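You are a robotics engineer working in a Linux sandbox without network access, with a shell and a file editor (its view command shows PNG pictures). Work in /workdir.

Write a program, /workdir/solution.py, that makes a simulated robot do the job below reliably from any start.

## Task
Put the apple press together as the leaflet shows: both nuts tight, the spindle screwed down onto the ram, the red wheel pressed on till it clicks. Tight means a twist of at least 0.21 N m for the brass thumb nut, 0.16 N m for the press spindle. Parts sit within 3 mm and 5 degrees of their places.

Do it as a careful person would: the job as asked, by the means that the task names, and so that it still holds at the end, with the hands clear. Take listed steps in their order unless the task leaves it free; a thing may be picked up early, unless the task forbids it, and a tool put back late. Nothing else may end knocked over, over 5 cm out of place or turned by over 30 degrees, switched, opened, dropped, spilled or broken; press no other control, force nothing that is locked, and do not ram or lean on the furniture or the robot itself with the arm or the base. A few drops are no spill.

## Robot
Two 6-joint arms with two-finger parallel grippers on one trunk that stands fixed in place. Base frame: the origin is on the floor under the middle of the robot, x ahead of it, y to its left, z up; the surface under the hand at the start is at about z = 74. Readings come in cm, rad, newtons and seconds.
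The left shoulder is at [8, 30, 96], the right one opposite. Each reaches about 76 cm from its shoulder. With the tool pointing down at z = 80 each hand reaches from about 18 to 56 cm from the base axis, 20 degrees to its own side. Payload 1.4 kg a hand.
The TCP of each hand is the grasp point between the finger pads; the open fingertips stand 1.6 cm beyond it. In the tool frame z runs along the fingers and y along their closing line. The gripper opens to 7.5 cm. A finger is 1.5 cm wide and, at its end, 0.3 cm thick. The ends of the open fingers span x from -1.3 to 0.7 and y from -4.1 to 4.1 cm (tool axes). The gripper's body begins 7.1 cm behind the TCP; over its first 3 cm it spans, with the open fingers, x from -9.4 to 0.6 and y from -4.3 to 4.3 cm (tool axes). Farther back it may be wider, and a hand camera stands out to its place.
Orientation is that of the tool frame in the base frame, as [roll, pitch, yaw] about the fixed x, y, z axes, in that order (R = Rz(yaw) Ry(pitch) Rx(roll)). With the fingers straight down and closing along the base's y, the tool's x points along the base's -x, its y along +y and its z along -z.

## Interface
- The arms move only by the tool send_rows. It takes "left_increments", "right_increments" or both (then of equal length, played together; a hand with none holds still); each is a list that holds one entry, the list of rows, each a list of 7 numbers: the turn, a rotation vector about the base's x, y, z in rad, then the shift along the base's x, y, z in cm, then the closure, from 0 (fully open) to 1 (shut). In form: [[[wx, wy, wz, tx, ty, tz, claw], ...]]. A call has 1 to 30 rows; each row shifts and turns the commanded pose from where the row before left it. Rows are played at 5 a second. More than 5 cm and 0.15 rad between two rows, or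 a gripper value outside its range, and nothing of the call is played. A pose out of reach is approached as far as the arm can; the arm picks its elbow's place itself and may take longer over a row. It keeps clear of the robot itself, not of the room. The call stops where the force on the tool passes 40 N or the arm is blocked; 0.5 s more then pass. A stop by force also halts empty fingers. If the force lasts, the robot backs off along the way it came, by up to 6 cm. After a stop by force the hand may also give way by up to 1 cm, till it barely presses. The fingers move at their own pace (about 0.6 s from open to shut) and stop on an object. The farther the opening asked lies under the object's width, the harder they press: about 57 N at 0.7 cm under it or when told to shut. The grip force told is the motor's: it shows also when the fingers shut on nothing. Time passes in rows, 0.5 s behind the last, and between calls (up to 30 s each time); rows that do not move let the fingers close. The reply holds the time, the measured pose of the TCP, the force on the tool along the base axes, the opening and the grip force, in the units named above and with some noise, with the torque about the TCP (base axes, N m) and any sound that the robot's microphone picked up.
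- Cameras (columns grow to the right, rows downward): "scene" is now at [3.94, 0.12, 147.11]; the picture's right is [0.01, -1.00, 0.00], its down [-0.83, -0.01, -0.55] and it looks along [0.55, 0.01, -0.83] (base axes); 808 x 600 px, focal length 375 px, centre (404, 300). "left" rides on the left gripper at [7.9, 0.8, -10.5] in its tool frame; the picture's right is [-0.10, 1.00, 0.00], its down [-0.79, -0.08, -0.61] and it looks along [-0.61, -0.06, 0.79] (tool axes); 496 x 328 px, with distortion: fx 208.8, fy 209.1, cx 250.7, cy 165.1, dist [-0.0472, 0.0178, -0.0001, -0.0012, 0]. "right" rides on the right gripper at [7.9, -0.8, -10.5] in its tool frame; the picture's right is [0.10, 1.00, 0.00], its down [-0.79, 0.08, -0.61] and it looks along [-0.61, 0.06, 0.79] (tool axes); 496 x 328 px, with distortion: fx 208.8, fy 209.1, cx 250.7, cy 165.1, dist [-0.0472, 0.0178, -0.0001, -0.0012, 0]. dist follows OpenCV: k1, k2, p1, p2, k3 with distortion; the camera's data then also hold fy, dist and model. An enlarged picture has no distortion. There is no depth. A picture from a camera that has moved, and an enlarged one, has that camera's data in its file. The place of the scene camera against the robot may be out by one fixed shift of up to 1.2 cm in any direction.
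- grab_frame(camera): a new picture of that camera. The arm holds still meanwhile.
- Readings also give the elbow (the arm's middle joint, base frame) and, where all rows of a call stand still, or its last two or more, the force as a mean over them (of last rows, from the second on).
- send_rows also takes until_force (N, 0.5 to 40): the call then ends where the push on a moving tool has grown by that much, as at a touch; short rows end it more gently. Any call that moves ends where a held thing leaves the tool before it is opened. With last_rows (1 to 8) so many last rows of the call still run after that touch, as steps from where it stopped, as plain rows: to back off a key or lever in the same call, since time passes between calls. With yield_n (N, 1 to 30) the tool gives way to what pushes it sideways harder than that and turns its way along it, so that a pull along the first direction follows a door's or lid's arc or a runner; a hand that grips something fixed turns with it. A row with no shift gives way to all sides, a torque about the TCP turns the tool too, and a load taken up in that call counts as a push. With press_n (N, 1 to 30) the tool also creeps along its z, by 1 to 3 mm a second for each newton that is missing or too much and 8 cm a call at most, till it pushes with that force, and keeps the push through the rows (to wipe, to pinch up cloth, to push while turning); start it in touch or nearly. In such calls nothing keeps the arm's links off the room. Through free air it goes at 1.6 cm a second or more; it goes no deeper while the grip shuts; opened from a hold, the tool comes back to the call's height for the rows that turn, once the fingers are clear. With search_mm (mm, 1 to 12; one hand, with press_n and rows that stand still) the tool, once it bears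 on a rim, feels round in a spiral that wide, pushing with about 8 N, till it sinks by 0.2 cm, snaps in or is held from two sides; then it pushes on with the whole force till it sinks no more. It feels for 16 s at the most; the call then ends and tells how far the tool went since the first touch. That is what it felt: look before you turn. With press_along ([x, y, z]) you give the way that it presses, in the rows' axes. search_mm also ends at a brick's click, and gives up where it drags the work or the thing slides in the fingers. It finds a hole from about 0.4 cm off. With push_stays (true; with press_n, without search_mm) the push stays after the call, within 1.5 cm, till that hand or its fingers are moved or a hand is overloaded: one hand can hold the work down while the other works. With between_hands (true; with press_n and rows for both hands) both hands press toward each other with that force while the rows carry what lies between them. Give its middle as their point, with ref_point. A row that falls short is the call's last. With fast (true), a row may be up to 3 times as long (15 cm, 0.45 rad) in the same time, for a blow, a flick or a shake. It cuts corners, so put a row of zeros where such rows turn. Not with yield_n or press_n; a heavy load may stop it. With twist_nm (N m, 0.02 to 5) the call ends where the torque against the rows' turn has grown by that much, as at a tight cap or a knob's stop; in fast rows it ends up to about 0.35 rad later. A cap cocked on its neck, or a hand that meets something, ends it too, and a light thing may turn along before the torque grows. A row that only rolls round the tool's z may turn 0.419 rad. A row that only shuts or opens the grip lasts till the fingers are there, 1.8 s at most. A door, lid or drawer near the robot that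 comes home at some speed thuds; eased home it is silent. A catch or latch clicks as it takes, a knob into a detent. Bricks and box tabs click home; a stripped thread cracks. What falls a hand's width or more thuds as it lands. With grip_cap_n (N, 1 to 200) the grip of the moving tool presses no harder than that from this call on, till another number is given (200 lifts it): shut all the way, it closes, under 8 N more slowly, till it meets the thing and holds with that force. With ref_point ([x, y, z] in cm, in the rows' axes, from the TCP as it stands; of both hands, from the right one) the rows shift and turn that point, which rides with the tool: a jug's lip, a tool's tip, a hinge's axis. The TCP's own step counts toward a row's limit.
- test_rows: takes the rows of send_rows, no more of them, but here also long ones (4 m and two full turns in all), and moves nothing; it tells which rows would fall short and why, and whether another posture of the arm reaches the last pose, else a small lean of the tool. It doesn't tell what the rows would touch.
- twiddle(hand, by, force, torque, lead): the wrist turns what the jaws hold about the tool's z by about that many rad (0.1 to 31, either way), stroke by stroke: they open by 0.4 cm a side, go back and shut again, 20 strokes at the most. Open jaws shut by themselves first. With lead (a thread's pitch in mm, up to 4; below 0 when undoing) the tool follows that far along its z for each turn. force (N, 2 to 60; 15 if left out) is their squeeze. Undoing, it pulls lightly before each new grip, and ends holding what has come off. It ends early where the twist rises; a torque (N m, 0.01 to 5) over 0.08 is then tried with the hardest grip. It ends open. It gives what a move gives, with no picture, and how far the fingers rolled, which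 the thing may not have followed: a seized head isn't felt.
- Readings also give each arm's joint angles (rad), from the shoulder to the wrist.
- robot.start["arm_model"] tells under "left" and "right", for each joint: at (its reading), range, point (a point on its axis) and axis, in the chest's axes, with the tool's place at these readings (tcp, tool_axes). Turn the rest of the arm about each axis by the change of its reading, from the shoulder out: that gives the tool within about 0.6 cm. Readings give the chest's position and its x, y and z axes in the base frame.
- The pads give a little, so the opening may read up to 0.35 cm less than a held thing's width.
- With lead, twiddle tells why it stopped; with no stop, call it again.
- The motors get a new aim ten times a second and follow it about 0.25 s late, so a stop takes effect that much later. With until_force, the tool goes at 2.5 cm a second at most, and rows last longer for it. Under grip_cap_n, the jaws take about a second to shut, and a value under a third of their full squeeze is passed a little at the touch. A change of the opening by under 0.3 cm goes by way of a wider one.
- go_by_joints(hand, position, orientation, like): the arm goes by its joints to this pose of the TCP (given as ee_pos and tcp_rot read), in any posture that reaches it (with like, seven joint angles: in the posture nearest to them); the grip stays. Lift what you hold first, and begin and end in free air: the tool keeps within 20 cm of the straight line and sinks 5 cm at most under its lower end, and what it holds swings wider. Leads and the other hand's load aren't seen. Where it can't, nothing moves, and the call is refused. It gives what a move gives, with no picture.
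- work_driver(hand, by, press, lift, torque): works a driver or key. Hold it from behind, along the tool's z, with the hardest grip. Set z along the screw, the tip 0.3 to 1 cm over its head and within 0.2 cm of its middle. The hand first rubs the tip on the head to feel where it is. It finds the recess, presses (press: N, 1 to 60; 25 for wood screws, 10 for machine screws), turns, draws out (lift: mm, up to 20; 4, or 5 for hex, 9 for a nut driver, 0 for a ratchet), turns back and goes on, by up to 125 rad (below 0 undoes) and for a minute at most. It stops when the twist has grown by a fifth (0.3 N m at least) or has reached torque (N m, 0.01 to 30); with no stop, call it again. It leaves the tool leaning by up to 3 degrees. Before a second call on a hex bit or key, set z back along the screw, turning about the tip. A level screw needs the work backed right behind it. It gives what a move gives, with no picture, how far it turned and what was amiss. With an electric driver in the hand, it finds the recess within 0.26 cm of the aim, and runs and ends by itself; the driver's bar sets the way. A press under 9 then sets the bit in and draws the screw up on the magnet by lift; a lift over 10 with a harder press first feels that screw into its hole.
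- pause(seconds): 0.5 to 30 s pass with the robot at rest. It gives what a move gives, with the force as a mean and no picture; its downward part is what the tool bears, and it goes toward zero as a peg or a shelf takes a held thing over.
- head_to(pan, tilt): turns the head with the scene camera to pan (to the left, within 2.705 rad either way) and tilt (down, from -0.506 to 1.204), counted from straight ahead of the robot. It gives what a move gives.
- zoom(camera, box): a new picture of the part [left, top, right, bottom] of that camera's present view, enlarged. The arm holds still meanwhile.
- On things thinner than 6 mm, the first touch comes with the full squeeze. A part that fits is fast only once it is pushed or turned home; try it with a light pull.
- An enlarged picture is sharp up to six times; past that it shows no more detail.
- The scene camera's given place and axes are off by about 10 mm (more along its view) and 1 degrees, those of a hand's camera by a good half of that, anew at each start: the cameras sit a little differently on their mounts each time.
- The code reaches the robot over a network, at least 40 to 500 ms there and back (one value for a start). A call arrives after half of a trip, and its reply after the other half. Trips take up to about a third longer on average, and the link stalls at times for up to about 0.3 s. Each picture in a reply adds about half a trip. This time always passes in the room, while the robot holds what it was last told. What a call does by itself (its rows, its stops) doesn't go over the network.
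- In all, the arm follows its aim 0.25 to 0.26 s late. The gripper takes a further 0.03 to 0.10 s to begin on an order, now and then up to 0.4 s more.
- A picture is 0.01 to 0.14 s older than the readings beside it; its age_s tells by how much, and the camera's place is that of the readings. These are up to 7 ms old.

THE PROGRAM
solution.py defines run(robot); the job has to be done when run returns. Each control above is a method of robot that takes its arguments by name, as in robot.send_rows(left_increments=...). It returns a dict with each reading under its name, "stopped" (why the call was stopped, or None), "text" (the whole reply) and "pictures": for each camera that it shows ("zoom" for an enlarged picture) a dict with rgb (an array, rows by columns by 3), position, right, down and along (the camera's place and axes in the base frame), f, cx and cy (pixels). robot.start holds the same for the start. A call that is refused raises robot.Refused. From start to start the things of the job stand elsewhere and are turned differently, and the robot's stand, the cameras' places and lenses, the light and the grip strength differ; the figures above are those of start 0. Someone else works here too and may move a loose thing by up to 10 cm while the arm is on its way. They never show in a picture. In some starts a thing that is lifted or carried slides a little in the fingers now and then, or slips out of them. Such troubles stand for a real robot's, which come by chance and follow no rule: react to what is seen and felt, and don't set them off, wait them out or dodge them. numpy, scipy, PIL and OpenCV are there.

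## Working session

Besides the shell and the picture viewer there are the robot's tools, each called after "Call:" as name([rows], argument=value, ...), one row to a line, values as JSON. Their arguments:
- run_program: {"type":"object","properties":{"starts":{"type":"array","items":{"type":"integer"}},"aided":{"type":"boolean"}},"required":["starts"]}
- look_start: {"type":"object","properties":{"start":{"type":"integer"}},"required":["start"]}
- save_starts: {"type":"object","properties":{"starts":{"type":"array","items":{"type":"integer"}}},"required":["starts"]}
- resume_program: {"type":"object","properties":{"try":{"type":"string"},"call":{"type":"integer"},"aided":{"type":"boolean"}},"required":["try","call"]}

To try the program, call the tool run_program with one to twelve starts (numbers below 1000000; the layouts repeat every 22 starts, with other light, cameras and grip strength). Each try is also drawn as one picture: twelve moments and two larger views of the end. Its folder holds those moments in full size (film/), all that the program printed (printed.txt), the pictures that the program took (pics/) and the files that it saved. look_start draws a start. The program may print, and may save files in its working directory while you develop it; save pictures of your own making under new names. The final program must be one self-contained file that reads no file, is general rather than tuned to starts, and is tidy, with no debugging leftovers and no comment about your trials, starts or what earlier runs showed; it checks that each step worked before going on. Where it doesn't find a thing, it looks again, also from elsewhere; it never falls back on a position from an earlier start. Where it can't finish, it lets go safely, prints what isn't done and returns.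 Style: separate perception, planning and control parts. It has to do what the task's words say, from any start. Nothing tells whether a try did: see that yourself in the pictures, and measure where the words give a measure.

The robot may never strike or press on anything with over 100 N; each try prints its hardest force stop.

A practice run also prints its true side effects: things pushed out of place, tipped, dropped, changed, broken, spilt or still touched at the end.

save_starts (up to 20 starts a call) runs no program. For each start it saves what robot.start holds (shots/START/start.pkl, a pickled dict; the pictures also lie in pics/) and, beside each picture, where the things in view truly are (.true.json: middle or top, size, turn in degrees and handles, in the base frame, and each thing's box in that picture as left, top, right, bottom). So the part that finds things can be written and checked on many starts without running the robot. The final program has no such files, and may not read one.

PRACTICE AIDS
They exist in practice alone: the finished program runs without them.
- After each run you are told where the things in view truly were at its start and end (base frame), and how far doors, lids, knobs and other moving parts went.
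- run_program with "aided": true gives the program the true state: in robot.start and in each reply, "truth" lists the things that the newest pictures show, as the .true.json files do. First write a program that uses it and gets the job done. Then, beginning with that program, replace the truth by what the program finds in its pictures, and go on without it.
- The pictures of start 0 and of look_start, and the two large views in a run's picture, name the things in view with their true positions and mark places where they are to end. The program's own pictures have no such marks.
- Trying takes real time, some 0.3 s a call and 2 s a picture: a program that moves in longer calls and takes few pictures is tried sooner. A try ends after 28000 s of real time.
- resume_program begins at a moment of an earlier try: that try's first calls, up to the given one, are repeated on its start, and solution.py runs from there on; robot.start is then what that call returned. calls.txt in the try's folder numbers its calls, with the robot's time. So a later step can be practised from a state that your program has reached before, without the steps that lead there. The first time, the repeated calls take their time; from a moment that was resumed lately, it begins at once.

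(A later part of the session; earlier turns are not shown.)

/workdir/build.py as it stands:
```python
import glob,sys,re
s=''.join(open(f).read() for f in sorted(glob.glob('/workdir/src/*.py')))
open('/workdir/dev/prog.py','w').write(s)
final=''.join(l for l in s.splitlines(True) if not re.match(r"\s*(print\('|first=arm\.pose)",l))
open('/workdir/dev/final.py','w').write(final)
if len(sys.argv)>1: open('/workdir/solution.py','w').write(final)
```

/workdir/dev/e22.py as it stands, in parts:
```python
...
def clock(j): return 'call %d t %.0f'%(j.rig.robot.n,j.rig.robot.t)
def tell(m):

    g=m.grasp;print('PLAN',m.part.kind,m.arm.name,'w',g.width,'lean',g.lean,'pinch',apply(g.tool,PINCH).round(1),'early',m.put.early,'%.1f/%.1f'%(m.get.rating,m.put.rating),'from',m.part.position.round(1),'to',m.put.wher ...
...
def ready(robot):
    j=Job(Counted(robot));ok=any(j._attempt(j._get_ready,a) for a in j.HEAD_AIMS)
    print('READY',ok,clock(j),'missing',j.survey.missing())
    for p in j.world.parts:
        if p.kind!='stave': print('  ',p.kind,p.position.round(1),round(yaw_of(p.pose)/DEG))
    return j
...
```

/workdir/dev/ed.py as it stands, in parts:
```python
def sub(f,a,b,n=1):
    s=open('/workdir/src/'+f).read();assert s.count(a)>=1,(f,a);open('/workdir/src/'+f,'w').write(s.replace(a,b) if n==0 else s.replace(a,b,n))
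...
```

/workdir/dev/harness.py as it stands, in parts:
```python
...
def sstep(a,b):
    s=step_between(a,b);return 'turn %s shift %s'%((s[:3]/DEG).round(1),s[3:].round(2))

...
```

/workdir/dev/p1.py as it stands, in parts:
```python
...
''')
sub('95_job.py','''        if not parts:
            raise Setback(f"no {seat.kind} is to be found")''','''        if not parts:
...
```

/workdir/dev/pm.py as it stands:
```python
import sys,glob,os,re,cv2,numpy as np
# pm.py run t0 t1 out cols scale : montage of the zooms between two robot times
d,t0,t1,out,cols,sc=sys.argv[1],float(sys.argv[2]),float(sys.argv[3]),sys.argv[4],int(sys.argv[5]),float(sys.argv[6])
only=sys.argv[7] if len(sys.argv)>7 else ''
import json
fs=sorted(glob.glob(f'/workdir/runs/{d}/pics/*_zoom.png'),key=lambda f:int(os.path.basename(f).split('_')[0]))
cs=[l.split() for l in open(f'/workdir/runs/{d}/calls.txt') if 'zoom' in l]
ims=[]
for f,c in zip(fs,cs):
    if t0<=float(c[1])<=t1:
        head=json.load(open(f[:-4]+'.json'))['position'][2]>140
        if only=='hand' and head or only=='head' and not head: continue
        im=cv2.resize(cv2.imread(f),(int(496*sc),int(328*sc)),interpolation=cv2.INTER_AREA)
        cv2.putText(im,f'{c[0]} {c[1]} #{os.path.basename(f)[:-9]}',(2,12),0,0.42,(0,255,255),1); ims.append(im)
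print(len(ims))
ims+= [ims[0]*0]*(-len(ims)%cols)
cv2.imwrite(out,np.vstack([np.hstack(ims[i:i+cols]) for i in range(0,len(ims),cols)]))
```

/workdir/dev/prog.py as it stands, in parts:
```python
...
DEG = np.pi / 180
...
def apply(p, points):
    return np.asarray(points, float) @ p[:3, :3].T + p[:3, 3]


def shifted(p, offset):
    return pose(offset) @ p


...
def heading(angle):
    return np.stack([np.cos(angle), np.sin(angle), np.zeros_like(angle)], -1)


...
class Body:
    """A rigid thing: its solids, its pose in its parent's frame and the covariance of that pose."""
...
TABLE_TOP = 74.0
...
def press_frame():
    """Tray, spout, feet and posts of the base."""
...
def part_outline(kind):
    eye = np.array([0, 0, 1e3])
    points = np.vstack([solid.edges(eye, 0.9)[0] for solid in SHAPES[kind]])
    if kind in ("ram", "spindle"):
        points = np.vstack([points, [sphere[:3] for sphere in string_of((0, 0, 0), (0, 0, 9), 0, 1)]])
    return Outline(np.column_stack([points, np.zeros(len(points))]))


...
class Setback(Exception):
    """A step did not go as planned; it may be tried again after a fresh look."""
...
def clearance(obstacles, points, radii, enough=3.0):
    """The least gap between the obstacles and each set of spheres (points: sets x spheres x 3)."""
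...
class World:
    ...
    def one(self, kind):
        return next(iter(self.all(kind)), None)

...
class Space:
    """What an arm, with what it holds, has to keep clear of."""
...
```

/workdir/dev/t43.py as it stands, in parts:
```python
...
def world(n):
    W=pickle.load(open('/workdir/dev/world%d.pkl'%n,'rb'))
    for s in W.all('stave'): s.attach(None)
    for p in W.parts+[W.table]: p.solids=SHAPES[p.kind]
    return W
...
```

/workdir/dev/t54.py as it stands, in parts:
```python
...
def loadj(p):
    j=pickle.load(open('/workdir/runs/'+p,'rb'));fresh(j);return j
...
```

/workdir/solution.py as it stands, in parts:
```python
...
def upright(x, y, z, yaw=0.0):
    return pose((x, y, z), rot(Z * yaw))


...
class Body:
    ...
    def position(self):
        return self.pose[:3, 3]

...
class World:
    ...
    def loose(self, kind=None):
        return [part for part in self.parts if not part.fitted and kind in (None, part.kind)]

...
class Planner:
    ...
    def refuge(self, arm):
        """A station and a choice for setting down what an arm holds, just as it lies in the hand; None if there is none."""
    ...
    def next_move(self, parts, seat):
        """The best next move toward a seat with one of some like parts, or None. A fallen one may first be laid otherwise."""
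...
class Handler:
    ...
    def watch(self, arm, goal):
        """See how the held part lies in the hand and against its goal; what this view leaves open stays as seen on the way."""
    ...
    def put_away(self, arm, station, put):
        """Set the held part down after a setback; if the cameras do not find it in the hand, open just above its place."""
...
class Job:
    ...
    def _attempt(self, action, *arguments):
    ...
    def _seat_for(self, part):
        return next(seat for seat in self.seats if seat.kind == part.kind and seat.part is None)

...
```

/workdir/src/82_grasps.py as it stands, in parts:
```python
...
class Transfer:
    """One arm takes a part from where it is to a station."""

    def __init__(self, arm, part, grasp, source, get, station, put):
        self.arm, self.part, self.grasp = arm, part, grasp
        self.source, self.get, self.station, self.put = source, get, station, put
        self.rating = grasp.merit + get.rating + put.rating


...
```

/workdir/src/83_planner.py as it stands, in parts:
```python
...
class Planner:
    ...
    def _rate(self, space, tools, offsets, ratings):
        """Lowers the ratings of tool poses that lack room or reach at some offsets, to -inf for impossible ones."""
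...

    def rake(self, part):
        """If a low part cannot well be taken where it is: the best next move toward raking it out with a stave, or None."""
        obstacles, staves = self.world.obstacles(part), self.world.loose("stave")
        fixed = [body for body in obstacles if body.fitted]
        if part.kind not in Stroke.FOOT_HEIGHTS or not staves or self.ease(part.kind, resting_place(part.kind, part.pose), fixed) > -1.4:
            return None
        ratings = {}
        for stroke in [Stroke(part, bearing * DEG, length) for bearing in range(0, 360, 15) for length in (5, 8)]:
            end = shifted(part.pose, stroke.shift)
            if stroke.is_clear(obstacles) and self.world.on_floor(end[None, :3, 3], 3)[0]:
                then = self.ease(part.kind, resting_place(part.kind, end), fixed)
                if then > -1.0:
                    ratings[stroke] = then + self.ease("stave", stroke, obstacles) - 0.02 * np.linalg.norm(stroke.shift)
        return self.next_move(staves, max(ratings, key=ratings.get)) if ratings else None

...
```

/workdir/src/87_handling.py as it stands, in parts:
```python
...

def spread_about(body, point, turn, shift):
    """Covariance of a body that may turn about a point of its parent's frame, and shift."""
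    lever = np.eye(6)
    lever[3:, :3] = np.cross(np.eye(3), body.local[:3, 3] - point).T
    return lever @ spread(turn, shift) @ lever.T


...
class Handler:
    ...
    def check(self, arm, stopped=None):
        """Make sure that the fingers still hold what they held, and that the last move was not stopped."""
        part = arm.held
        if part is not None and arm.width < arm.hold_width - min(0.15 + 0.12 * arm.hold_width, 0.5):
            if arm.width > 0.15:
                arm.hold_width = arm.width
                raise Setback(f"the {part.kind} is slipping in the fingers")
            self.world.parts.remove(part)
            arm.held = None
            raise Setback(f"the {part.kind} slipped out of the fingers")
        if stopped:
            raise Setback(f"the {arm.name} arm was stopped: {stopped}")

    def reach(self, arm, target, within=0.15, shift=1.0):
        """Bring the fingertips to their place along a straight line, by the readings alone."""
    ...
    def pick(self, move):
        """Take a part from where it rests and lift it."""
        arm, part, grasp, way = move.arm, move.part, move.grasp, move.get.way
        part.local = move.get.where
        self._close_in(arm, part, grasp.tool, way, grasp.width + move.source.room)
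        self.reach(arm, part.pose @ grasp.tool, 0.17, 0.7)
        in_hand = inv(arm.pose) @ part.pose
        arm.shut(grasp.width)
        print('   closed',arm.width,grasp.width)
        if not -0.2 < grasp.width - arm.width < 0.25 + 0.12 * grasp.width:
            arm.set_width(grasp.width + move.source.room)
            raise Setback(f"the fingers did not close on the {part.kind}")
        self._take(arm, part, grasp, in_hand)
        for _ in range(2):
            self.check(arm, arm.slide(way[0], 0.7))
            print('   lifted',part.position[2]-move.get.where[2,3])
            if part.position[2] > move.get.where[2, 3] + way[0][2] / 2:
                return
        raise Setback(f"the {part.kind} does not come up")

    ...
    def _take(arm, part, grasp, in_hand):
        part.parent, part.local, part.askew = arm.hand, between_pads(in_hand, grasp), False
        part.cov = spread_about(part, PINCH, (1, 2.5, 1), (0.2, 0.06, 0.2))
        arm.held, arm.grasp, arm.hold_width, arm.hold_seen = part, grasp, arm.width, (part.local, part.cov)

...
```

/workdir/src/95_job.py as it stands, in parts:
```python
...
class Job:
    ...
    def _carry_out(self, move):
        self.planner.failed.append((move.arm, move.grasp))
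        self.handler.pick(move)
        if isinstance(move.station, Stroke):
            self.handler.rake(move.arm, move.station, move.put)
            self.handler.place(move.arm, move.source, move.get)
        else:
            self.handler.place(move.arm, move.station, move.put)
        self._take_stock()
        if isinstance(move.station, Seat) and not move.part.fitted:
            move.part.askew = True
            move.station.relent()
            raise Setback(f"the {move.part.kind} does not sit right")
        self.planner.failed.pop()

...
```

View /workdir/runs/070_start26/pics/545_zoom.png

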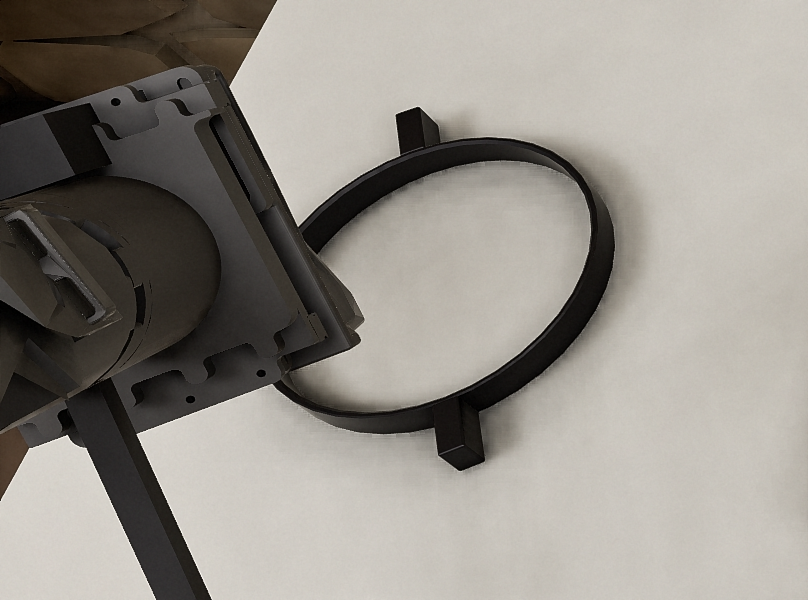

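```bash
cd /workdir/dev; cp -r ../src ../dev/src_069; cat > p2.py <<'EOF'
from ed import *
sub('82_grasps.py','''    """One arm takes a part from where it is to a station."""
''','''    """One arm takes a part from where it is to a station; it may first draw the part sideways."""
''')
sub('82_grasps.py','''        self.rating = grasp.merit + get.rating + put.rating
''','''        self.rating, self.draw = grasp.merit + get.rating + put.rating, None
''')
sub('83_planner.py','''    def rake(self, part):
''','''    def way_out(self, move):
        """The shift that draws a part out from under the tray or the spout; None if there is no need or no way."""
        press, obstacles = self.world.one("press"), self.world.obstacles(move.part)
        frame, others = [Body("frame", press_frame(), press.pose)], [body for body in obstacles if body is not press]
        points = apply(move.get.where, part_outline(move.part.kind).points)
        points[:, 2] = np.minimum(points[:, 2], TABLE_TOP + 4)  # the top of a tall part stands for its stem
        rise, shares = np.outer(np.arange(1, 6.1, 0.5), Z), np.linspace(0, 1, 9)

        def gaps(bodies, offsets):
            return clearance(bodies, points + offsets[:, None], 0)

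        def gets_no_closer(bodies, shift):
            along = gaps(bodies, np.outer(shares, shift))
            return along.min() > min(along[0], 0.5) - 0.1

        if move.part.kind == "stave" or points[:, 2].min() > TABLE_TOP + 1 or gaps(frame, rise).min() > 0.25:
            return None
        shifts = [length * heading(bearing * DEG) + 0.6 * Z for length in range(1, 10) for bearing in range(0, 360, 15)]
        shifts = [shift for shift in shifts if gaps(frame, shift + rise).min() > 1.0
                  and gets_no_closer(frame, shift) and gets_no_closer(others, shift)]
        space, tool, ratings = Space(move.arm, obstacles, move.grasp.width), move.get.where @ move.grasp.tool, np.zeros(len(shifts))
        for share, offsets in ((0.5, [0 * Z]), (1, [0 * Z, 4 * Z])) if shifts else ():
            ratings = self._rate(space, np.array([shifted(tool, share * shift) for shift in shifts]), offsets, ratings)
        print('   way out',move.part.kind,len(shifts),np.isfinite(ratings).sum())
        return shifts[np.argmax(ratings - 0.3 * np.linalg.norm(shifts, axis=1))] if np.isfinite(ratings).any() else None

    def rake(self, part):
''')
sub('87_handling.py','''        self._take(arm, part, grasp, in_hand)
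        for _ in range(2):''','''        self._take(arm, part, grasp, in_hand)
        if move.draw is not None:
            self.reach(arm, shifted(arm.pose, move.draw), 0.5, 0.7)
            print('   drawn',move.draw,part.position-move.get.where[:3,3])
        for _ in range(2):''')
sub('87_handling.py','''            raise Setback(f"the {arm.name} arm was stopped: {stopped}")''','''            raise Stopped(f"the {arm.name} arm was stopped: {stopped}")''')
sub('87_handling.py','''def spread_about(body''','''class Stopped(Setback):
    """A move near the work was cut short."""


def spread_about(body''')
sub('95_job.py','''        self.planner.failed.append((move.arm, move.grasp))
        self.handler.pick(move)
''','''        self.planner.failed.append((move.arm, move.grasp))
        move.draw = self.planner.way_out(move)
        try:
            self.handler.pick(move)
        except Stopped:
            self.planner.failed += [(move.arm, move.grasp)] * 3  # a grasp that ran into something is shunned the more
            raise
''')
EOF
python3 p2.py; cd ..; python3 build.py; cd dev; cat e22.py; cat e35.py; cat t54.py; ls ../runs/06[3]_start*/ ../runs/056_start*/ | head -60
```

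```text
from e6 import *
import traceback
def clock(j): return 'call %d t %.0f'%(j.rig.robot.n,j.rig.robot.t)
def tell(m):

    g=m.grasp;print('PLAN',m.part.kind,m.arm.name,'w',g.width,'lean',g.lean,'pinch',apply(g.tool,PINCH).round(1),'early',m.put.early,'%.1f/%.1f'%(m.get.rating,m.put.rating),'from',m.part.position.round(1),'to',m.put.where[:3,3].round(1),'seat' if isinstance(m.station,Seat) else 'rake' if isinstance(m.station,Stroke) else 'table')
_reach=Handler.reach
def reach(self,arm,target,*a,**k):
    n=arm.rig.robot.n;_reach(self,arm,target,*a,**k)
    print('   reach',arm.rig.robot.n-n,sstep(arm.pose@pose(PINCH),target@pose(PINCH)),'F',arm.force,'w',arm.width)
Handler.reach=reach
_co=Job._carry_out
def co(self,m): tell(m);_co(self,m)
Job._carry_out=co
_step=Job._step
def step(self):
    self.k=getattr(self,'k',0)+1
    print('== STEP',self.k,self._next_seat().kind,clock(self),'real',time.strftime('%H:%M:%S'));pickle.dump(self,open('s%02d.pkl'%self.k,'wb'))
    _step(self)
Job._step=step
_pan=Sight.panorama
def pan(self,first=False):
    v=_pan(self,first)
    if not first: cv2.imwrite('pan_%03d.jpg'%NP[0],draw(v,[p for p in self.world.parts],self.bodies(),1,7));print(' panorama',NP[0])
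    return v
Sight.panorama=pan
_init=Setback.__init__
def init(self,*a):
    Exception.__init__(self,*a);print('!! SETBACK',a,[f.name for f in traceback.extract_stack()[-5:-1]])
Setback.__init__=init
_take=Rig.take
def take(self,reply):
    h=[l for l in reply['text'].splitlines() if l.startswith('heard') or 'out of reach' in l]
    if h: print('   ##',h)
    if reply.get('stopped'): print('   ## stopped',reply['stopped'])
    _take(self,reply)
Rig.take=take
def start_no(): return int(os.getcwd().split('start')[-1])
def ready(robot):
    j=Job(Counted(robot));ok=any(j._attempt(j._get_ready,a) for a in j.HEAD_AIMS)
    print('READY',ok,clock(j),'missing',j.survey.missing())
    for p in j.world.parts:
        if p.kind!='stave': print('  ',p.kind,p.position.round(1),round(yaw_of(p.pose)/DEG))
    return j
def run(robot):
    j=ready(robot)
    try: j._work();j._finish()
    except Exception: print(traceback.format_exc())
    print('END',clock(j));pickle.dump(j,open('end.pkl','wb'))
from e22 import *
def topple(j,kind,angles,rise):
    part=j.world.one(kind);src=resting_place(kind,part.pose);best=None
    for arm in j.rig.arms:
        gs=[g for g in GRASPS[kind] if -35<=g.lean<=0 and g.merit>-0.5]
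        for g,c in j.planner.choices(arm,kind,src,j.world.obstacles(part),gs).items():
            m=Transfer(arm,part,g,src,c,src,c)
            if best is None or m.rating>best.rating: best=m
    tell(best);arm=best.arm;j.handler.pick(best)
    sp=j.mover.space(arm);F=j.world.floor;F=F[j.world.on_floor(F,11)][::23];F=F[F[:,0]<58]
    for angle in angles:
        axes=[s*part.pose[:3,0] for s in (1,-1)] if kind=='beam' else [heading(a*DEG) for a in range(0,360,90)]
        Ts=[]
        for ax in axes:
            R=rot(ax*angle*DEG)@arm.pose[:3,:3];h=-(sp.outline.points@R[2]-sp.outline.radii).min()+rise
            Ts+=[turned(pose(f+h*Z,R),Z*t*DEG,f) for f in F for t in range(0,360,45)]
        Ts=np.array(Ts);q,mg=arm.calibration.inverse(Ts);Ts,q=Ts[mg>0.1],q[mg>0.1]
        if not len(q): continue
        ok=sp.gaps(q,3)>2.5;Ts=Ts[ok]
        if len(Ts):
            P=(Ts@part.local)[:,:3,3].copy();P[:,2]=75
            room=clearance(j.world.obstacles(),P[:,None],0,16);T=Ts[np.argmax(room-0.05*np.abs(P[:,1]))];break
    print('topple',kind,angle,T[:3,3])
    j.mover.go(arm,T)
    if kind=='spindle': j.handler.let_down(arm)
    else: arm.held=None;j.world.parts.remove(part);arm.set_width(7.5);arm.slide(6*Z)
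    j.upset=True;j._clear_hands();j._look_round()
def run(robot):
    j=ready(robot)
    j.seats=[s for s in j.seats if s.kind in('ram','beam','spindle')]
    j.at_hand=set(j.world.parts);j.clearings=99
    def scr(seat): seat.tight=True
    Job._screw=lambda self,seat:scr(seat)
    try:
        for kind,a,r in (('beam',(170,150,130,110,90,65) if start_no()==34 else (75,65,55),2),('ram',(75,65,55),1),('spindle',(35,),3)):
            if not j._attempt(topple,j,kind,a,r): j._attempt(j._clear_hands)
        j.upset=True;j._work();j._finish()
    except Exception: print(traceback.format_exc())
    print('END',clock(j));pickle.dump(j,open('end.pkl','wb'))
from e22 import *
import json
from PIL import Image
def pic(run,k):
    d=json.load(open('/workdir/runs/%s/pics/%03d_zoom.json'%(run,k)));d=d.get('camera',d);d['rgb']=np.array(Image.open('/workdir/runs/%s/pics/%03d_zoom.png'%(run,k)).convert('RGB'));return d
def loadj(p):
    j=pickle.load(open('/workdir/runs/'+p,'rb'));fresh(j);return j
if __name__=='__main__':
    j=loadj('046_start6/ready.pkl');print(pic('046_start6',49).keys())
    W=j.world
    for p in [W.one('spindle'),W.all('nut')[1]]: W.parts.remove(p)
    it=iter((3,4,5,7,8,9));j.sight._zoom=lambda n,f:pic('046_start6',next(it))
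    v=j.sight.panorama();t=time.time()
    j.survey.search([j.survey.clues_in(v)]);print(time.time()-t)
    for k,arm in ((49,j.rig.left),(55,j.rig.right)):
        j.sight._zoom=lambda n,f:pic('046_start6',k)
        v=j.sight.hand_view(arm);j.survey.search([j.survey.clues_in(v)])
    for kind in ('nut','spindle'):
        p=W.all(kind)[-1];print(p.position)
        later=j._later(p);src=resting_place(kind,p.pose)
        print('ease now',j.planner.ease(kind,src,W.obstacles(p)),'later',j.planner.ease(kind,src,W.obstacles(p)+later),j.planner.shut_in(p,later))
        t=time.time();m=j._aside(p);print(time.time()-t);m and tell(m)
../runs/056_start24/:
calls.txt
end.pkl
film
film.png
log.txt
ov_000.jpg
ov_001.jpg
ov_002.jpg
ov_003.jpg
ov_004.jpg
ov_005.jpg
ov_006.jpg
ov_007.jpg
ov_008.jpg
ov_009.jpg
ov_010.jpg
ov_011.jpg
ov_012.jpg
ov_013.jpg
ov_014.jpg
ov_015.jpg
ov_016.jpg
ov_017.jpg
ov_018.jpg
ov_019.jpg
ov_020.jpg
ov_021.jpg
ov_022.jpg
ov_023.jpg
ov_024.jpg
ov_025.jpg
ov_026.jpg
ov_027.jpg
ov_028.jpg
ov_029.jpg
ov_030.jpg
ov_031.jpg
ov_032.jpg
ov_033.jpg
ov_034.jpg
ov_035.jpg
ov_036.jpg
ov_037.jpg
ov_038.jpg
ov_039.jpg
ov_040.jpg
ov_041.jpg
ov_042.jpg
ov_043.jpg
ov_044.jpg
ov_045.jpg
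ov_046.jpg
ov_047.jpg
ov_048.jpg
ov_049.jpg
ov_050.jpg
ov_051.jpg
ov_052.jpg
ov_053.jpg
```

```bash
cd /workdir/dev; cat > e36.py <<'EOF'
from e22 import *
def overhung(j,part):
    fr=[Body('frame',press_frame(),j.world.one('press').pose)];pts=apply(part.pose,part_outline(part.kind).points);pts[:,2]=np.minimum(pts[:,2],78)
    return clearance(fr,pts+np.outer(np.arange(1,6.1,.5),Z)[:,None],0).min()
def test(j,part):
    seat=j._seat_for(part);m=j.planner.next_move([part],seat);tell(m);t=time.process_time()
    m.draw=j.planner.way_out(m);print('DRAW',m.draw,'%.1fs'%(time.process_time()-t))
    j.handler.pick(m);arm=m.arm;l0=part.local.copy()
    j.handler.watch(arm,part.pose);print('IN HAND',part.kind,sstep(l0,part.local),clock(j))
    j.handler.put_away(arm,*j.planner.refuge(arm))
def run(robot):
    j=ready(robot)
    try:
        for part in [p for p in j.world.loose() if p.kind!='stave']:
            g=overhung(j,part);print('OVER',part.kind,'%.2f'%g)
            if g<=0.25:
                j._attempt(test,j,part);j._attempt(j._clear_hands)
    except Exception: print(traceback.format_exc())
    print('END',clock(j))
EOF
cat > t98.py <<'EOF'
from t54 import *
from e36 import overhung
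import glob
p=sorted(glob.glob('/workdir/runs/063_start*/s01.pkl'))[0]
for kind,rel,yaw in (('flanged hoop',(-14.2,-2.3),80),('flanged hoop',(-13.4,2.3),114),('black hoop',(-15.2,4.9),-42),('ram',(-9.7,2.9),0),('ram',(-15.1,2.5),0),('ram',(-16,-.7),0),('nut',(-9.5,-2),0),('beam',(-13,-12),80)):
    j=loadj(p[len('/workdir/runs/'):]);W=j.world;P=W.one('press').position
    for o in W.loose():
        if o.kind not in (kind,'stave') and np.linalg.norm(o.position[:2]-P[:2]-rel)<14: W.parts.remove(o)
    part=W.loose(kind)[0];part.local=upright(P[0]+rel[0],P[1]+rel[1],74,yaw*DEG)
    m=j.planner.next_move([part],j._seat_for(part))
    if m is None: print(kind,'no move');continue
    tell(m);t=time.process_time();print(P.round(1),'%.2f'%overhung(j,part),j.planner.way_out(m),'%.1fs'%(time.process_time()-t))
EOF
timeout 200 python3 t98.py 2>&1 | tail -30; cd ..; printf "import sys; sys.path.insert(0,'/workdir/dev')\nfrom e36 import run\n" > solution.py
```

```text
PLAN flanged hoop right w 0.96 lean -20 pinch [8.4 0.  1.1] early 0.0 -0.2/-0.0 from [38.9 -1.6 74. ] to [53.1  0.7 86.6] seat
   way out flanged hoop 25 24
[53.1  0.7 74. ] -0.65 [-5.   0.   0.6] 0.5s
PLAN flanged hoop left w 0.96 lean -20 pinch [8.4 0.  1.1] early 0.0 -0.2/-0.0 from [39.7  3.  74. ] to [53.1  0.7 86.6] seat
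   way out flanged hoop 27 23
[53.1  0.7 74. ] -0.62 [-6.   0.   0.6] 0.5s
PLAN black hoop left w 0.96 lean -10 pinch [8.1 0.  0.8] early 0 -0.4/-0.2 from [37.9  5.6 74. ] to [53.1  0.7 80. ] seat
   way out black hoop 39 5
[53.1  0.7 74. ] -0.68 [-2.    3.46  0.6 ] 0.3s
PLAN ram left w 2.96 lean -34 pinch [0.  0.  7.6] early 0 -0.0/-0.0 from [43.4  3.6 74. ] to [53.1  0.7 80. ] seat
   way out ram 15 15
[53.1  0.7 74. ] -0.20 [-4.24  4.24  0.6 ] 0.2s
PLAN ram left w 2.96 lean -34 pinch [0.  0.  7.6] early 0 -0.0/-0.0 from [38.   3.2 74. ] to [53.1  0.7 80. ] seat
   way out ram 80 66
[53.1  0.7 74. ] -0.66 [-1.5  2.6  0.6] 0.3s
PLAN ram left w 2.96 lean -34 pinch [0.  0.  7.6] early 0 -0.0/-0.0 from [37.1  0.  74. ] to [53.1  0.7 80. ] seat
   way out ram 88 80
[53.1  0.7 74. ] -0.48 [-1.73 -1.    0.6 ] 0.3s
nut no move
PLAN beam right w 3.6 lean -50 pinch [-4.   0.   1.2] early 0 -0.3/-0.5 from [ 40.1 -11.3  74. ] to [53.1  0.7 91.5] seat
   way out beam 48 47
[53.1  0.7 74. ] -0.68 [-2.   -3.46  0.6 ] 0.4s
```

Call:
run_program(starts=[4,19,17,12], aided=true)

```text
start 4: the program ran to its end; ended at 145 s after 72 calls; force stops 0; side effects: none; picture: runs/071_start4/film.png
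truly, at the start (base frame, cm): oak stave middle [34.3, 33.3, 79.6], turned -90.0 degrees; oak stave middle [34.3, 29.1, 79.6], turned -90.0 degrees; oak stave middle [34.3, 24.9, 79.6], turned -90.0 degrees; oak stave middle [34.3, 20.7, 79.6], turned -90.0 degrees; oak stave middle [39.5, 33.3, 79.6], turned -90.0 degrees; oak stave middle [39.5, 29.1, 79.6], turned -90.0 degrees; oak stave middle [39.5, 24.9, 79.6], turned -90.0 degrees; oak stave middle [39.5, 20.7, 79.6], turned -90.0 degrees; oak stave middle [44.7, 33.3, 79.6], turned -90.0 degrees; oak stave middle [44.7, 29.1, 79.6], turned -90.0 degrees; oak stave middle [44.7, 24.9, 79.6], turned -90.0 degrees; oak stave middle [44.7, 20.7, 79.6], turned -90.0 degrees; black hoop middle [62.1, 36.3, 74.8], turned 109.0 degrees; flanged hoop middle [37.8, -2.3, 74.8], turned 80.0 degrees; pressing ram middle [49.5, -49.3, 78.9], turned 176.0 degrees; cross beam middle [34.9, -34.3, 75.6], turned -94.0 degrees
truly, at the end (base frame, cm): oak stave middle [34.3, 33.3, 79.6], turned -90.0 degrees; oak stave middle [34.3, 29.1, 79.6], turned -90.0 degrees; oak stave middle [34.3, 24.9, 79.6], turned -90.0 degrees; oak stave middle [34.3, 20.7, 79.6], turned -90.0 degrees; oak stave middle [39.5, 33.3, 79.6], turned -90.0 degrees; oak stave middle [39.5, 29.1, 79.6], turned -90.0 degrees; oak stave middle [39.5, 24.9, 79.6], turned -90.0 degrees; oak stave middle [39.5, 20.7, 79.6], turned -90.0 degrees; oak stave middle [44.7, 33.3, 79.6], turned -90.0 degrees; oak stave middle [44.7, 29.1, 79.6], turned -90.0 degrees; oak stave middle [44.7, 24.9, 79.6], turned -90.0 degrees; oak stave middle [44.7, 20.7, 79.6], turned -90.0 degrees; black hoop middle [62.1, 36.3, 74.8], turned 109.0 degrees; flanged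 hoop middle [69.1, -28.0, 74.8], turned 1.0 degrees; pressing ram middle [49.5, -49.3, 78.9], turned 176.0 degrees; cross beam middle [34.9, -34.3, 75.6], turned -94.0 degrees

start 19: the program ran to its end; ended at 147 s after 65 calls; force stops 0; side effects: none; picture: runs/071_start19/film.png
truly, at the start (base frame, cm): oak stave middle [29.3, 23.3, 79.6], turned -90.0 degrees; oak stave middle [29.3, 19.1, 79.6], turned -90.0 degrees; oak stave middle [29.3, 14.9, 79.6], turned -90.0 degrees; oak stave middle [29.3, 10.7, 79.6], turned -90.0 degrees; oak stave middle [34.5, 23.3, 79.6], turned -90.0 degrees; oak stave middle [34.5, 19.1, 79.6], turned -90.0 degrees; oak stave middle [34.5, 14.9, 79.6], turned -90.0 degrees; oak stave middle [34.5, 10.7, 79.6], turned -90.0 degrees; oak stave middle [39.7, 23.3, 79.6], turned -90.0 degrees; oak stave middle [39.7, 19.1, 79.6], turned -90.0 degrees; oak stave middle [39.7, 14.9, 79.6], turned -90.0 degrees; oak stave middle [39.7, 10.7, 79.6], turned -90.0 degrees; black hoop middle [64.4, 16.8, 74.8], turned 52.0 degrees; flanged hoop middle [33.6, -7.7, 74.8], turned 114.0 degrees; pressing ram middle [33.5, -27.8, 78.9], turned -54.0 degrees; cross beam middle [26.8, -50.3, 75.6], turned 81.0 degrees
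truly, at the end (base frame, cm): oak stave middle [29.3, 23.3, 79.6], turned -90.0 degrees; oak stave middle [29.3, 19.1, 79.6], turned -90.0 degrees; oak stave middle [29.3, 14.9, 79.6], turned -90.0 degrees; oak stave middle [29.3, 10.7, 79.6], turned -90.0 degrees; oak stave middle [34.5, 23.3, 79.6], turned -90.0 degrees; oak stave middle [34.5, 19.1, 79.6], turned -90.0 degrees; oak stave middle [34.5, 14.9, 79.6], turned -90.0 degrees; oak stave middle [34.5, 10.7, 79.6], turned -90.0 degrees; oak stave middle [39.7, 23.3, 79.6], turned -90.0 degrees; oak stave middle [39.7, 19.1, 79.6], turned -90.0 degrees; oak stave middle [39.7, 14.9, 79.6], turned -90.0 degrees; oak stave middle [39.7, 10.7, 79.6], turned -90.0 degrees; black hoop middle [64.4, 16.8, 74.8], turned 52.0 degrees; flanged hoop middle [40.2, 47.6, 74.8], turned -150.0 degrees; pressing ram middle [28.6, -30.4, 78.9], turned -52.0 degrees; cross beam middle [26.8, -50.3, 75.6], turned 81.0 degrees

start 17: the program ran to its end; ended at 125 s after 57 calls; force stops 0; side effects: none; picture: runs/071_start17/film.png
truly, at the start (base frame, cm): oak stave middle [34.3, 33.3, 79.6], turned -90.0 degrees; oak stave middle [34.3, 29.1, 79.6], turned -90.0 degrees; oak stave middle [34.3, 24.9, 79.6], turned -90.0 degrees; oak stave middle [34.3, 20.7, 79.6], turned -90.0 degrees; oak stave middle [39.5, 33.3, 79.6], turned -90.0 degrees; oak stave middle [39.5, 29.1, 79.6], turned -90.0 degrees; oak stave middle [39.5, 24.9, 79.6], turned -90.0 degrees; oak stave middle [39.5, 20.7, 79.6], turned -90.0 degrees; oak stave middle [44.7, 33.3, 79.6], turned -90.0 degrees; oak stave middle [44.7, 29.1, 79.6], turned -90.0 degrees; oak stave middle [44.7, 24.9, 79.6], turned -90.0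 degrees; oak stave middle [44.7, 20.7, 79.6], turned -90.0 degrees; black hoop middle [61.2, 29.0, 74.8], turned 165.0 degrees; flanged hoop middle [59.5, -23.6, 74.8], turned -89.0 degrees; pressing ram middle [42.3, 2.9, 78.9], turned -76.0 degrees; cross beam middle [48.1, -50.8, 75.6], turned -103.0 degrees
truly, at the end (base frame, cm): oak stave middle [34.3, 33.3, 79.6], turned -90.0 degrees; oak stave middle [34.3, 29.1, 79.6], turned -90.0 degrees; oak stave middle [34.3, 24.9, 79.6], turned -90.0 degrees; oak stave middle [34.3, 20.7, 79.6], turned -90.0 degrees; oak stave middle [39.5, 33.3, 79.6], turned -90.0 degrees; oak stave middle [39.5, 29.1, 79.6], turned -90.0 degrees; oak stave middle [39.5, 24.9, 79.6], turned -90.0 degrees; oak stave middle [39.5, 20.7, 79.6], turned -90.0 degrees; oak stave middle [44.7, 33.3, 79.6], turned -90.0 degrees; oak stave middle [44.7, 29.1, 79.6], turned -90.0 degrees; oak stave middle [44.7, 24.9, 79.6], turned -90.0 degrees; oak stave middle [44.7, 20.7, 79.6], turned -90.0 degrees; black hoop middle [61.2, 29.0, 74.8], turned 165.0 degrees; flanged hoop middle [59.5, -23.6, 74.8], turned -89.0 degrees; pressing ram middle [40.8, 56.1, 78.9], turned -7.0 degrees; cross beam middle [48.1, -50.8, 75.6], turned -103.0 degrees

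start 12: the program ran to its end; ended at 142 s after 67 calls; force stops 0; side effects: none; picture: runs/071_start12/film.png
truly, at the start (base frame, cm): oak stave middle [34.3, 33.3, 79.6], turned -90.0 degrees; oak stave middle [34.3, 29.1, 79.6], turned -90.0 degrees; oak stave middle [34.3, 24.9, 79.6], turned -90.0 degrees; oak stave middle [34.3, 20.7, 79.6], turned -90.0 degrees; oak stave middle [39.5, 33.3, 79.6], turned -90.0 degrees; oak stave middle [39.5, 29.1, 79.6], turned -90.0 degrees; oak stave middle [39.5, 24.9, 79.6], turned -90.0 degrees; oak stave middle [39.5, 20.7, 79.6], turned -90.0 degrees; oak stave middle [44.7, 33.3, 79.6], turned -90.0 degrees; oak stave middle [44.7, 29.1, 79.6], turned -90.0 degrees; oak stave middle [44.7, 24.9, 79.6], turned -90.0 degrees; oak stave middle [44.7, 20.7, 79.6], turned -90.0 degrees; black hoop middle [36.8, 4.9, 74.8], turned -42.0 degrees; flanged hoop middle [60.1, -26.0, 74.8], turned -173.0 degrees; pressing ram middle [43.5, -21.0, 78.9], turned -90.0 degrees; cross beam middle [33.1, -30.5, 75.6], turned -80.0 degrees
truly, at the end (base frame, cm): oak stave middle [34.3, 33.3, 79.6], turned -90.0 degrees; oak stave middle [34.3, 29.1, 79.6], turned -90.0 degrees; oak stave middle [34.3, 24.9, 79.6], turned -90.0 degrees; oak stave middle [34.3, 20.7, 79.6], turned -90.0 degrees; oak stave middle [39.5, 33.3, 79.6], turned -90.0 degrees; oak stave middle [39.5, 29.1, 79.6], turned -90.0 degrees; oak stave middle [39.5, 24.9, 79.6], turned -90.0 degrees; oak stave middle [39.5, 20.7, 79.6], turned -90.0 degrees; oak stave middle [44.7, 33.3, 79.6], turned -90.0 degrees; oak stave middle [44.7, 29.1, 79.6], turned -90.0 degrees; oak stave middle [44.7, 24.9, 79.6], turned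 -90.0 degrees; oak stave middle [44.7, 20.7, 79.6], turned -90.0 degrees; black hoop middle [40.5, 56.4, 74.8], turned 30.0 degrees; flanged hoop middle [60.1, -26.0, 74.8], turned -173.0 degrees; pressing ram middle [43.5, -21.0, 78.9], turned -90.0 degrees; cross beam middle [33.1, -30.5, 75.6], turned -80.0 degrees
```

```bash
cd /workdir; for s in 4 19 17 12; do echo "=== $s"; sed -n '/READY/,$p' runs/071_start$s/log.txt | cut -c1-200 | grep -v "^   [a-z ]* \[" | head -60; done; python3 dev/pm.py 071_start19 70 147 v/p19.png 5 0.6
```

```text
=== 4
READY True call 39 t 75 missing []
OVER beam 3.00
OVER ram 3.00
OVER wheel 3.00
OVER black hoop 3.00
OVER flanged hoop -0.65
PLAN flanged hoop right w 0.96 lean -20 pinch [8.4 0.  1.1] early 0.0 -0.2/-0.0 from [37. -2. 74.] to [51.2  0.3 86.6] seat
   way out flanged hoop 39 39
DRAW [-5.   0.   0.6] 0.6s
   reach 0 turn [ 0.2 -0.4  0.5] shift [-0.06  0.18  0.19] F [1.5 0.4 1. ] w 2.61
 fix 8 r ok press 0.89/768 flanged hoop 0.96/997 | hand turn [ 0.1 -0.1  0. ] shift [0.11 0.05 0.03] | turn [-0.  0.  0.] shift [-0.   -0.01 -0.01] 0.2s
   reach 1 turn [ 0.2 -0.4  0.1] shift [0.06 0.01 0.22] F [ 0.1 -0.9  3.5] w 2.61
 fix 10 r ok press 0.86/654 flanged hoop 0.94/847 | hand turn [-0.1  0.   0. ] shift [0.08 0.01 0.01] | turn [0. 0. 0.] shift [ 0.   -0.01 -0.  ] 0.2s
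   reach 0 turn [ 0.2 -0.4  0.1] shift [ 0.05 -0.09  0.19] F [ 0.1 -0.9  3.5] w 2.61
   reach 3 turn [ 0.1 -0.1  0.1] shift [0.15 0.03 0.02] F [0.2 0.5 1.9] w 2.61
   closed 0.96 0.96
   reach 1 turn [ 0.8 -0.3  0.2] shift [0.24 0.2  0.15] F [ 4.3  0.9 -4.5] w 0.96
   lifted 3.969685506604165
 fix 12 r ok press 0.87/408 flanged hoop 0.98/782 | hand turn [-0.1  0.1 -0.2] shift [ 0.01 -0.03  0.03] | turn [ 0.  -0.3  0.2] shift [ 0.02 -0.06 -0.05] 0.2s
IN HAND flanged hoop turn [ 0.  -0.3  0.2] shift [ 0.02 -0.06 -0.05] call 55 t 115
   reach 0 turn [ 0.1 -0.2 -0.1] shift [0.08 0.02 0.07] F [ 6.5  1.1 -0.3] w 0.96
 fix 14 r ok wheel 0.00/0 flanged hoop 0.99/613 | hand turn [ 0.1  0.2 -0. ] shift [-0.15 -0.01  0.  ] | turn [-0.2  0.2  0.4] shift [ 0.02 -0.05 -0.02] 0.1s
   reach 5 turn [ 0.2 -0.8 -0.1] shift [0.28 0.03 0.39] F [ 1.3 -0.2 -1.2] w 0.96
 fix 16 r ok wheel 1.00/202 flanged hoop 0.96/560 | hand turn [0.2 0.  0.2] shift [-0.07  0.15 -0.06] | turn [-0.3  0.2  0.4] shift [ 0.04 -0.03 -0.01] 0.2s
 fix 18 r ok wheel 0.99/186 flanged hoop 0.95/740 | hand turn [-0.  -0.1 -0.1] shift [ 0.06 -0.09  0.11] | turn [0.5 0.3 0.1] shift [0.02 0.09 0.02] 0.2s
   INSPECT flanged hoop [0.46 0.26 0.13] [0.02 0.09 0.02]
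OVER nut 3.00
OVER nut 3.00
OVER spindle 3.00
END call 72 t 145
=== 19
READY True call 35 t 78 missing []
OVER beam 3.00
OVER ram 2.69
OVER wheel 3.00
OVER black hoop 3.00
OVER flanged hoop -0.65
PLAN flanged hoop left w 0.96 lean -35 pinch [8.4 0.  1.1] early 0.0 -0.2/-0.1 from [33.1 -7.2 74. ] to [46.5 -9.6 86.6] seat
   way out flanged hoop 28 9
DRAW [-5.2  3.   0.6] 0.5s
   reach 0 turn [-0.2  0.   0.1] shift [-0.1  -0.1  -0.01] F [-1.2  0.8 -1.4] w 2.52
 fix 8 l ok press 0.91/1024 flanged hoop 0.89/852 | hand turn [-0.1  0.   0.2] shift [-0.04  0.11 -0.1 ] | turn [ 0.   0.  -0.1] shift [-0. -0.  0.] 0.3s
   reach 1 turn [-0.2 -0.1 -0.2] shift [ 0.09 -0.22  0.08] F [-0.1  1.9  3.4] w 2.52
 fix 10 l ok press 0.87/598 flanged hoop 0.92/838 | hand turn [ 0.  -0.1 -0.1] shift [ 0.12 -0.04  0.03] | turn [-0.  0. -0.] shift [-0.01  0.   -0.  ] 0.2s
   reach 0 turn [-0.2 -0.  -0.1] shift [-0.03 -0.17  0.05] F [-0.1  1.9  3.4] w 2.52
   reach 1 turn [-0.1 -0.1 -0. ] shift [ 0.1  -0.12  0.07] F [-0.3  1.5  3.3] w 2.52
   closed 0.96 0.96
   reach 1 turn [-0.5 -0.5 -0.1] shift [ 0.19 -0.37  0.21] F [ 3.5 -2.7 -5.6] w 0.96
   lifted 4.078934867331483
 fix 12 l ok press 0.89/376 flanged hoop 0.94/782 | hand turn [ 0.1 -0.   0.1] shift [ 0.02  0.08 -0.02] | turn [-0.1 -0.  -0. ] shift [-0.02  0.01 -0.06] 0.2s
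IN HAND flanged hoop turn [-0.1 -0.  -0. ] shift [-0.02  0.01 -0.06] call 48 t 111
   reach 0 turn [ 0.2 -0.9 -0.2] shift [0.37 0.02 0.32] F [-1.6 -0.8  1.8] w 0.96
 fix 14 l ok flanged hoop 0.93/540 | hand turn [-0.2  0.3  0. ] shift [-0.22 -0.19 -0.18] | turn [-0.1  0.3 -0.2] shift [ 0.09  0.04 -0.05] 0.1s
   reach 4 turn [ 0.1 -0.5  0.2] shift [0.29 0.19 0.11] F [-0.2  0.7  0.3] w 0.96
 fix 16 l ok flanged hoop 0.90/550 | hand turn [-0.2  0.  -0. ] shift [ 0.12 -0.05 -0.05] | turn [ 0.1  0.1 -0.2] shift [-0.01  0.02  0.02] 0.1s
 fix 18 l ok flanged hoop 0.93/700 | hand turn [ 0. -0. -0.] shift [-0.02 -0.07  0.13] | turn [-0.2  0.2  0. ] shift [ 0.11  0.11 -0.  ] 0.1s
   INSPECT flanged hoop [-0.2   0.22  0.02] [ 0.11  0.11 -0.  ]
OVER nut 3.00
OVER nut 3.00
OVER spindle 3.00
END call 65 t 147
=== 17
READY True call 36 t 78 missing []
OVER beam 3.00
OVER ram -0.20
PLAN ram left w 2.96 lean -37 pinch [0.  0.  7.6] early 0 -0.0/-0.0 from [42.6  3.  74. ] to [52.3  0.2 80. ] seat
   way out ram 15 15
DRAW [-4.24  4.24  0.6 ] 0.2s
   reach 0 turn [-0.1  0.1  0. ] shift [0.04 0.11 0.02] F [ 0.2 -0.6  0.2] w 4.56
 fix 8 l ok press 0.87/1213 ram 0.92/341 | hand turn [-0.1 -0.  -0.1] shift [ 0.01  0.07 -0.17] | turn [ 0. -0. -0.] shift [-0.02  0.01  0.01] 0.3s
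   reach 0 turn [-0.   0.1  0.1] shift [0.   0.05 0.2 ] F [ 0.2 -0.6  0.2] w 4.56
   reach 1 turn [-0.3 -0.4 -0. ] shift [-0.07  0.09  0.05] F [ 0.5 -1.2  2.6] w 4.56
   closed 2.89 2.96
   reach 1 turn [-0.2 -0.3  0.2] shift [0.06 0.11 0.05] F [ 1.8 -3.8 -2.2] w 2.89
   lifted 4.298398028518747
 fix 10 l ok press 0.88/773 ram 0.91/360 | hand turn [0.1 0.1 0. ] shift [-0.04  0.01  0.05] | turn [-0.2 -0.8  0.2] shift [-0.14  0.03 -0.08] 0.2s
IN HAND ram turn [-0.2 -0.8  0.2] shift [-0.14  0.03 -0.08] call 46 t 105
   reach 1 turn [ 0.4 -0.5  0.2] shift [ 0.11 -0.11  0.27] F [ 0.2 -0.1  0.9] w 2.89
 fix 12 l ok ram 0.82/330 | hand turn [-0.9  0.1  0. ] shift [ 0.25 -0.17 -0.47] | turn [ 0.   0.6 -0. ] shift [ 0.04 -0.    0.02] 0.1s
 fix 14 l ok ram 0.92/392 | hand turn [ 0.1  0.  -0. ] shift [ 0.03 -0.11  0.07] | turn [ 0.2 -0.  -0. ] shift [0.45 0.25 0.17] 0.1s
   INSPECT ram [ 0.16 -0.03 -0.  ] [0.45 0.25 0.17]
OVER wheel 2.37
OVER black hoop 3.00
OVER flanged hoop 2.07
OVER nut 3.00
OVER nut 3.00
OVER spindle 3.00
END call 57 t 125
=== 12
READY True call 38 t 86 missing []
OVER beam 3.00
OVER ram 3.00
OVER wheel 3.00
OVER black hoop -0.68
PLAN black hoop left w 0.96 lean -15 pinch [8.4 0.  1.1] early 0 -0.2/-0.2 from [36.2  4.6 74. ] to [51.4 -0.4 80. ] seat
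   way out black hoop 39 4
DRAW [-1.04  3.86  0.6 ] 0.4s
   reach 0 turn [-0.1 -0.2 -0.2] shift [0.11 0.11 0.1 ] F [-0.5  1.  -0.8] w 2.57
 fix 8 l ok press 0.87/582 black hoop 0.94/539 | hand turn [ 0.1  0.  -0.2] shift [0.05 0.09 0.03] | turn [-0.  -0.   0.1] shift [-0.  0.  0.] 0.2s
   reach 1 turn [-0.2 -0.4 -0.1] shift [0.08 0.07 0.08] F [ 1.  -0.2  1.7] w 2.57
 fix 10 l ok press 0.83/479 black hoop 0.95/489 | hand turn [-0.  -0.1 -0.1] shift [ 0.13 -0.04  0.05] | turn [-0.  -0.  -0.1] shift [-0.  0.  0.] 0.2s
   reach 0 turn [-0.3 -0.4 -0.1] shift [0.   0.09 0.1 ] F [ 1.  -0.2  1.7] w 2.57
   reach 4 turn [0.1 0.  0.2] shift [ 0.08 -0.01  0.14] F [-1.8  0.5  1.6] w 2.57
   closed 0.97 0.96
   reach 1 turn [-0.1 -0.3 -0.1] shift [ 0.13 -0.09  0.02] F [ 3.  -3.5 -4.8] w 0.97
   lifted 4.391044952289306
 fix 12 l ok press 0.89/616 black hoop 0.95/464 | hand turn [-0.1 -0.1  0. ] shift [-0.   -0.03 -0.06] | turn [-0.2  0.  -0.2] shift [-0.06  0.05 -0.12] 0.2s
IN HAND black hoop turn [-0.2  0.  -0.2] shift [-0.06  0.05 -0.12] call 54 t 120
   reach 0 turn [ 0.3 -0.4  0.1] shift [0.26 0.08 0.21] F [ 0.1 -0.2  0.9] w 0.97
 fix 14 l ok black hoop 0.89/326 | hand turn [-0.1  0.1 -0. ] shift [ 0.05 -0.02 -0.16] | turn [ 0.1 -0.1 -0.1] shift [-0.04  0.01  0.06] 0.1s
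   reach 1 turn [ 0.6 -0.3 -0.2] shift [0.24 0.04 0.11] F [-0.5 -0.1  0.6] w 0.97
 fix 16 l ok black hoop 0.96/339 | hand turn [-0.1  0.  -0. ] shift [ 0.1  -0.04 -0.11] | turn [ 0.1  0.1 -0.2] shift [ 0.02  0.02 -0.03] 0.1s
 fix 18 l ok black hoop 0.97/374 | hand turn [-0.1 -0.   0.1] shift [ 0.05 -0.01 -0.03] | turn [ 0.2 -0.1  0.2] shift [ 0.02  0.15 -0.05] 0.1s
   INSPECT black hoop [ 0.19 -0.06  0.21] [ 0.02  0.15 -0.05]
OVER flanged hoop 3.00
OVER nut 3.00
OVER nut 3.00
OVER spindle 3.00
END call 67 t 142
14
```

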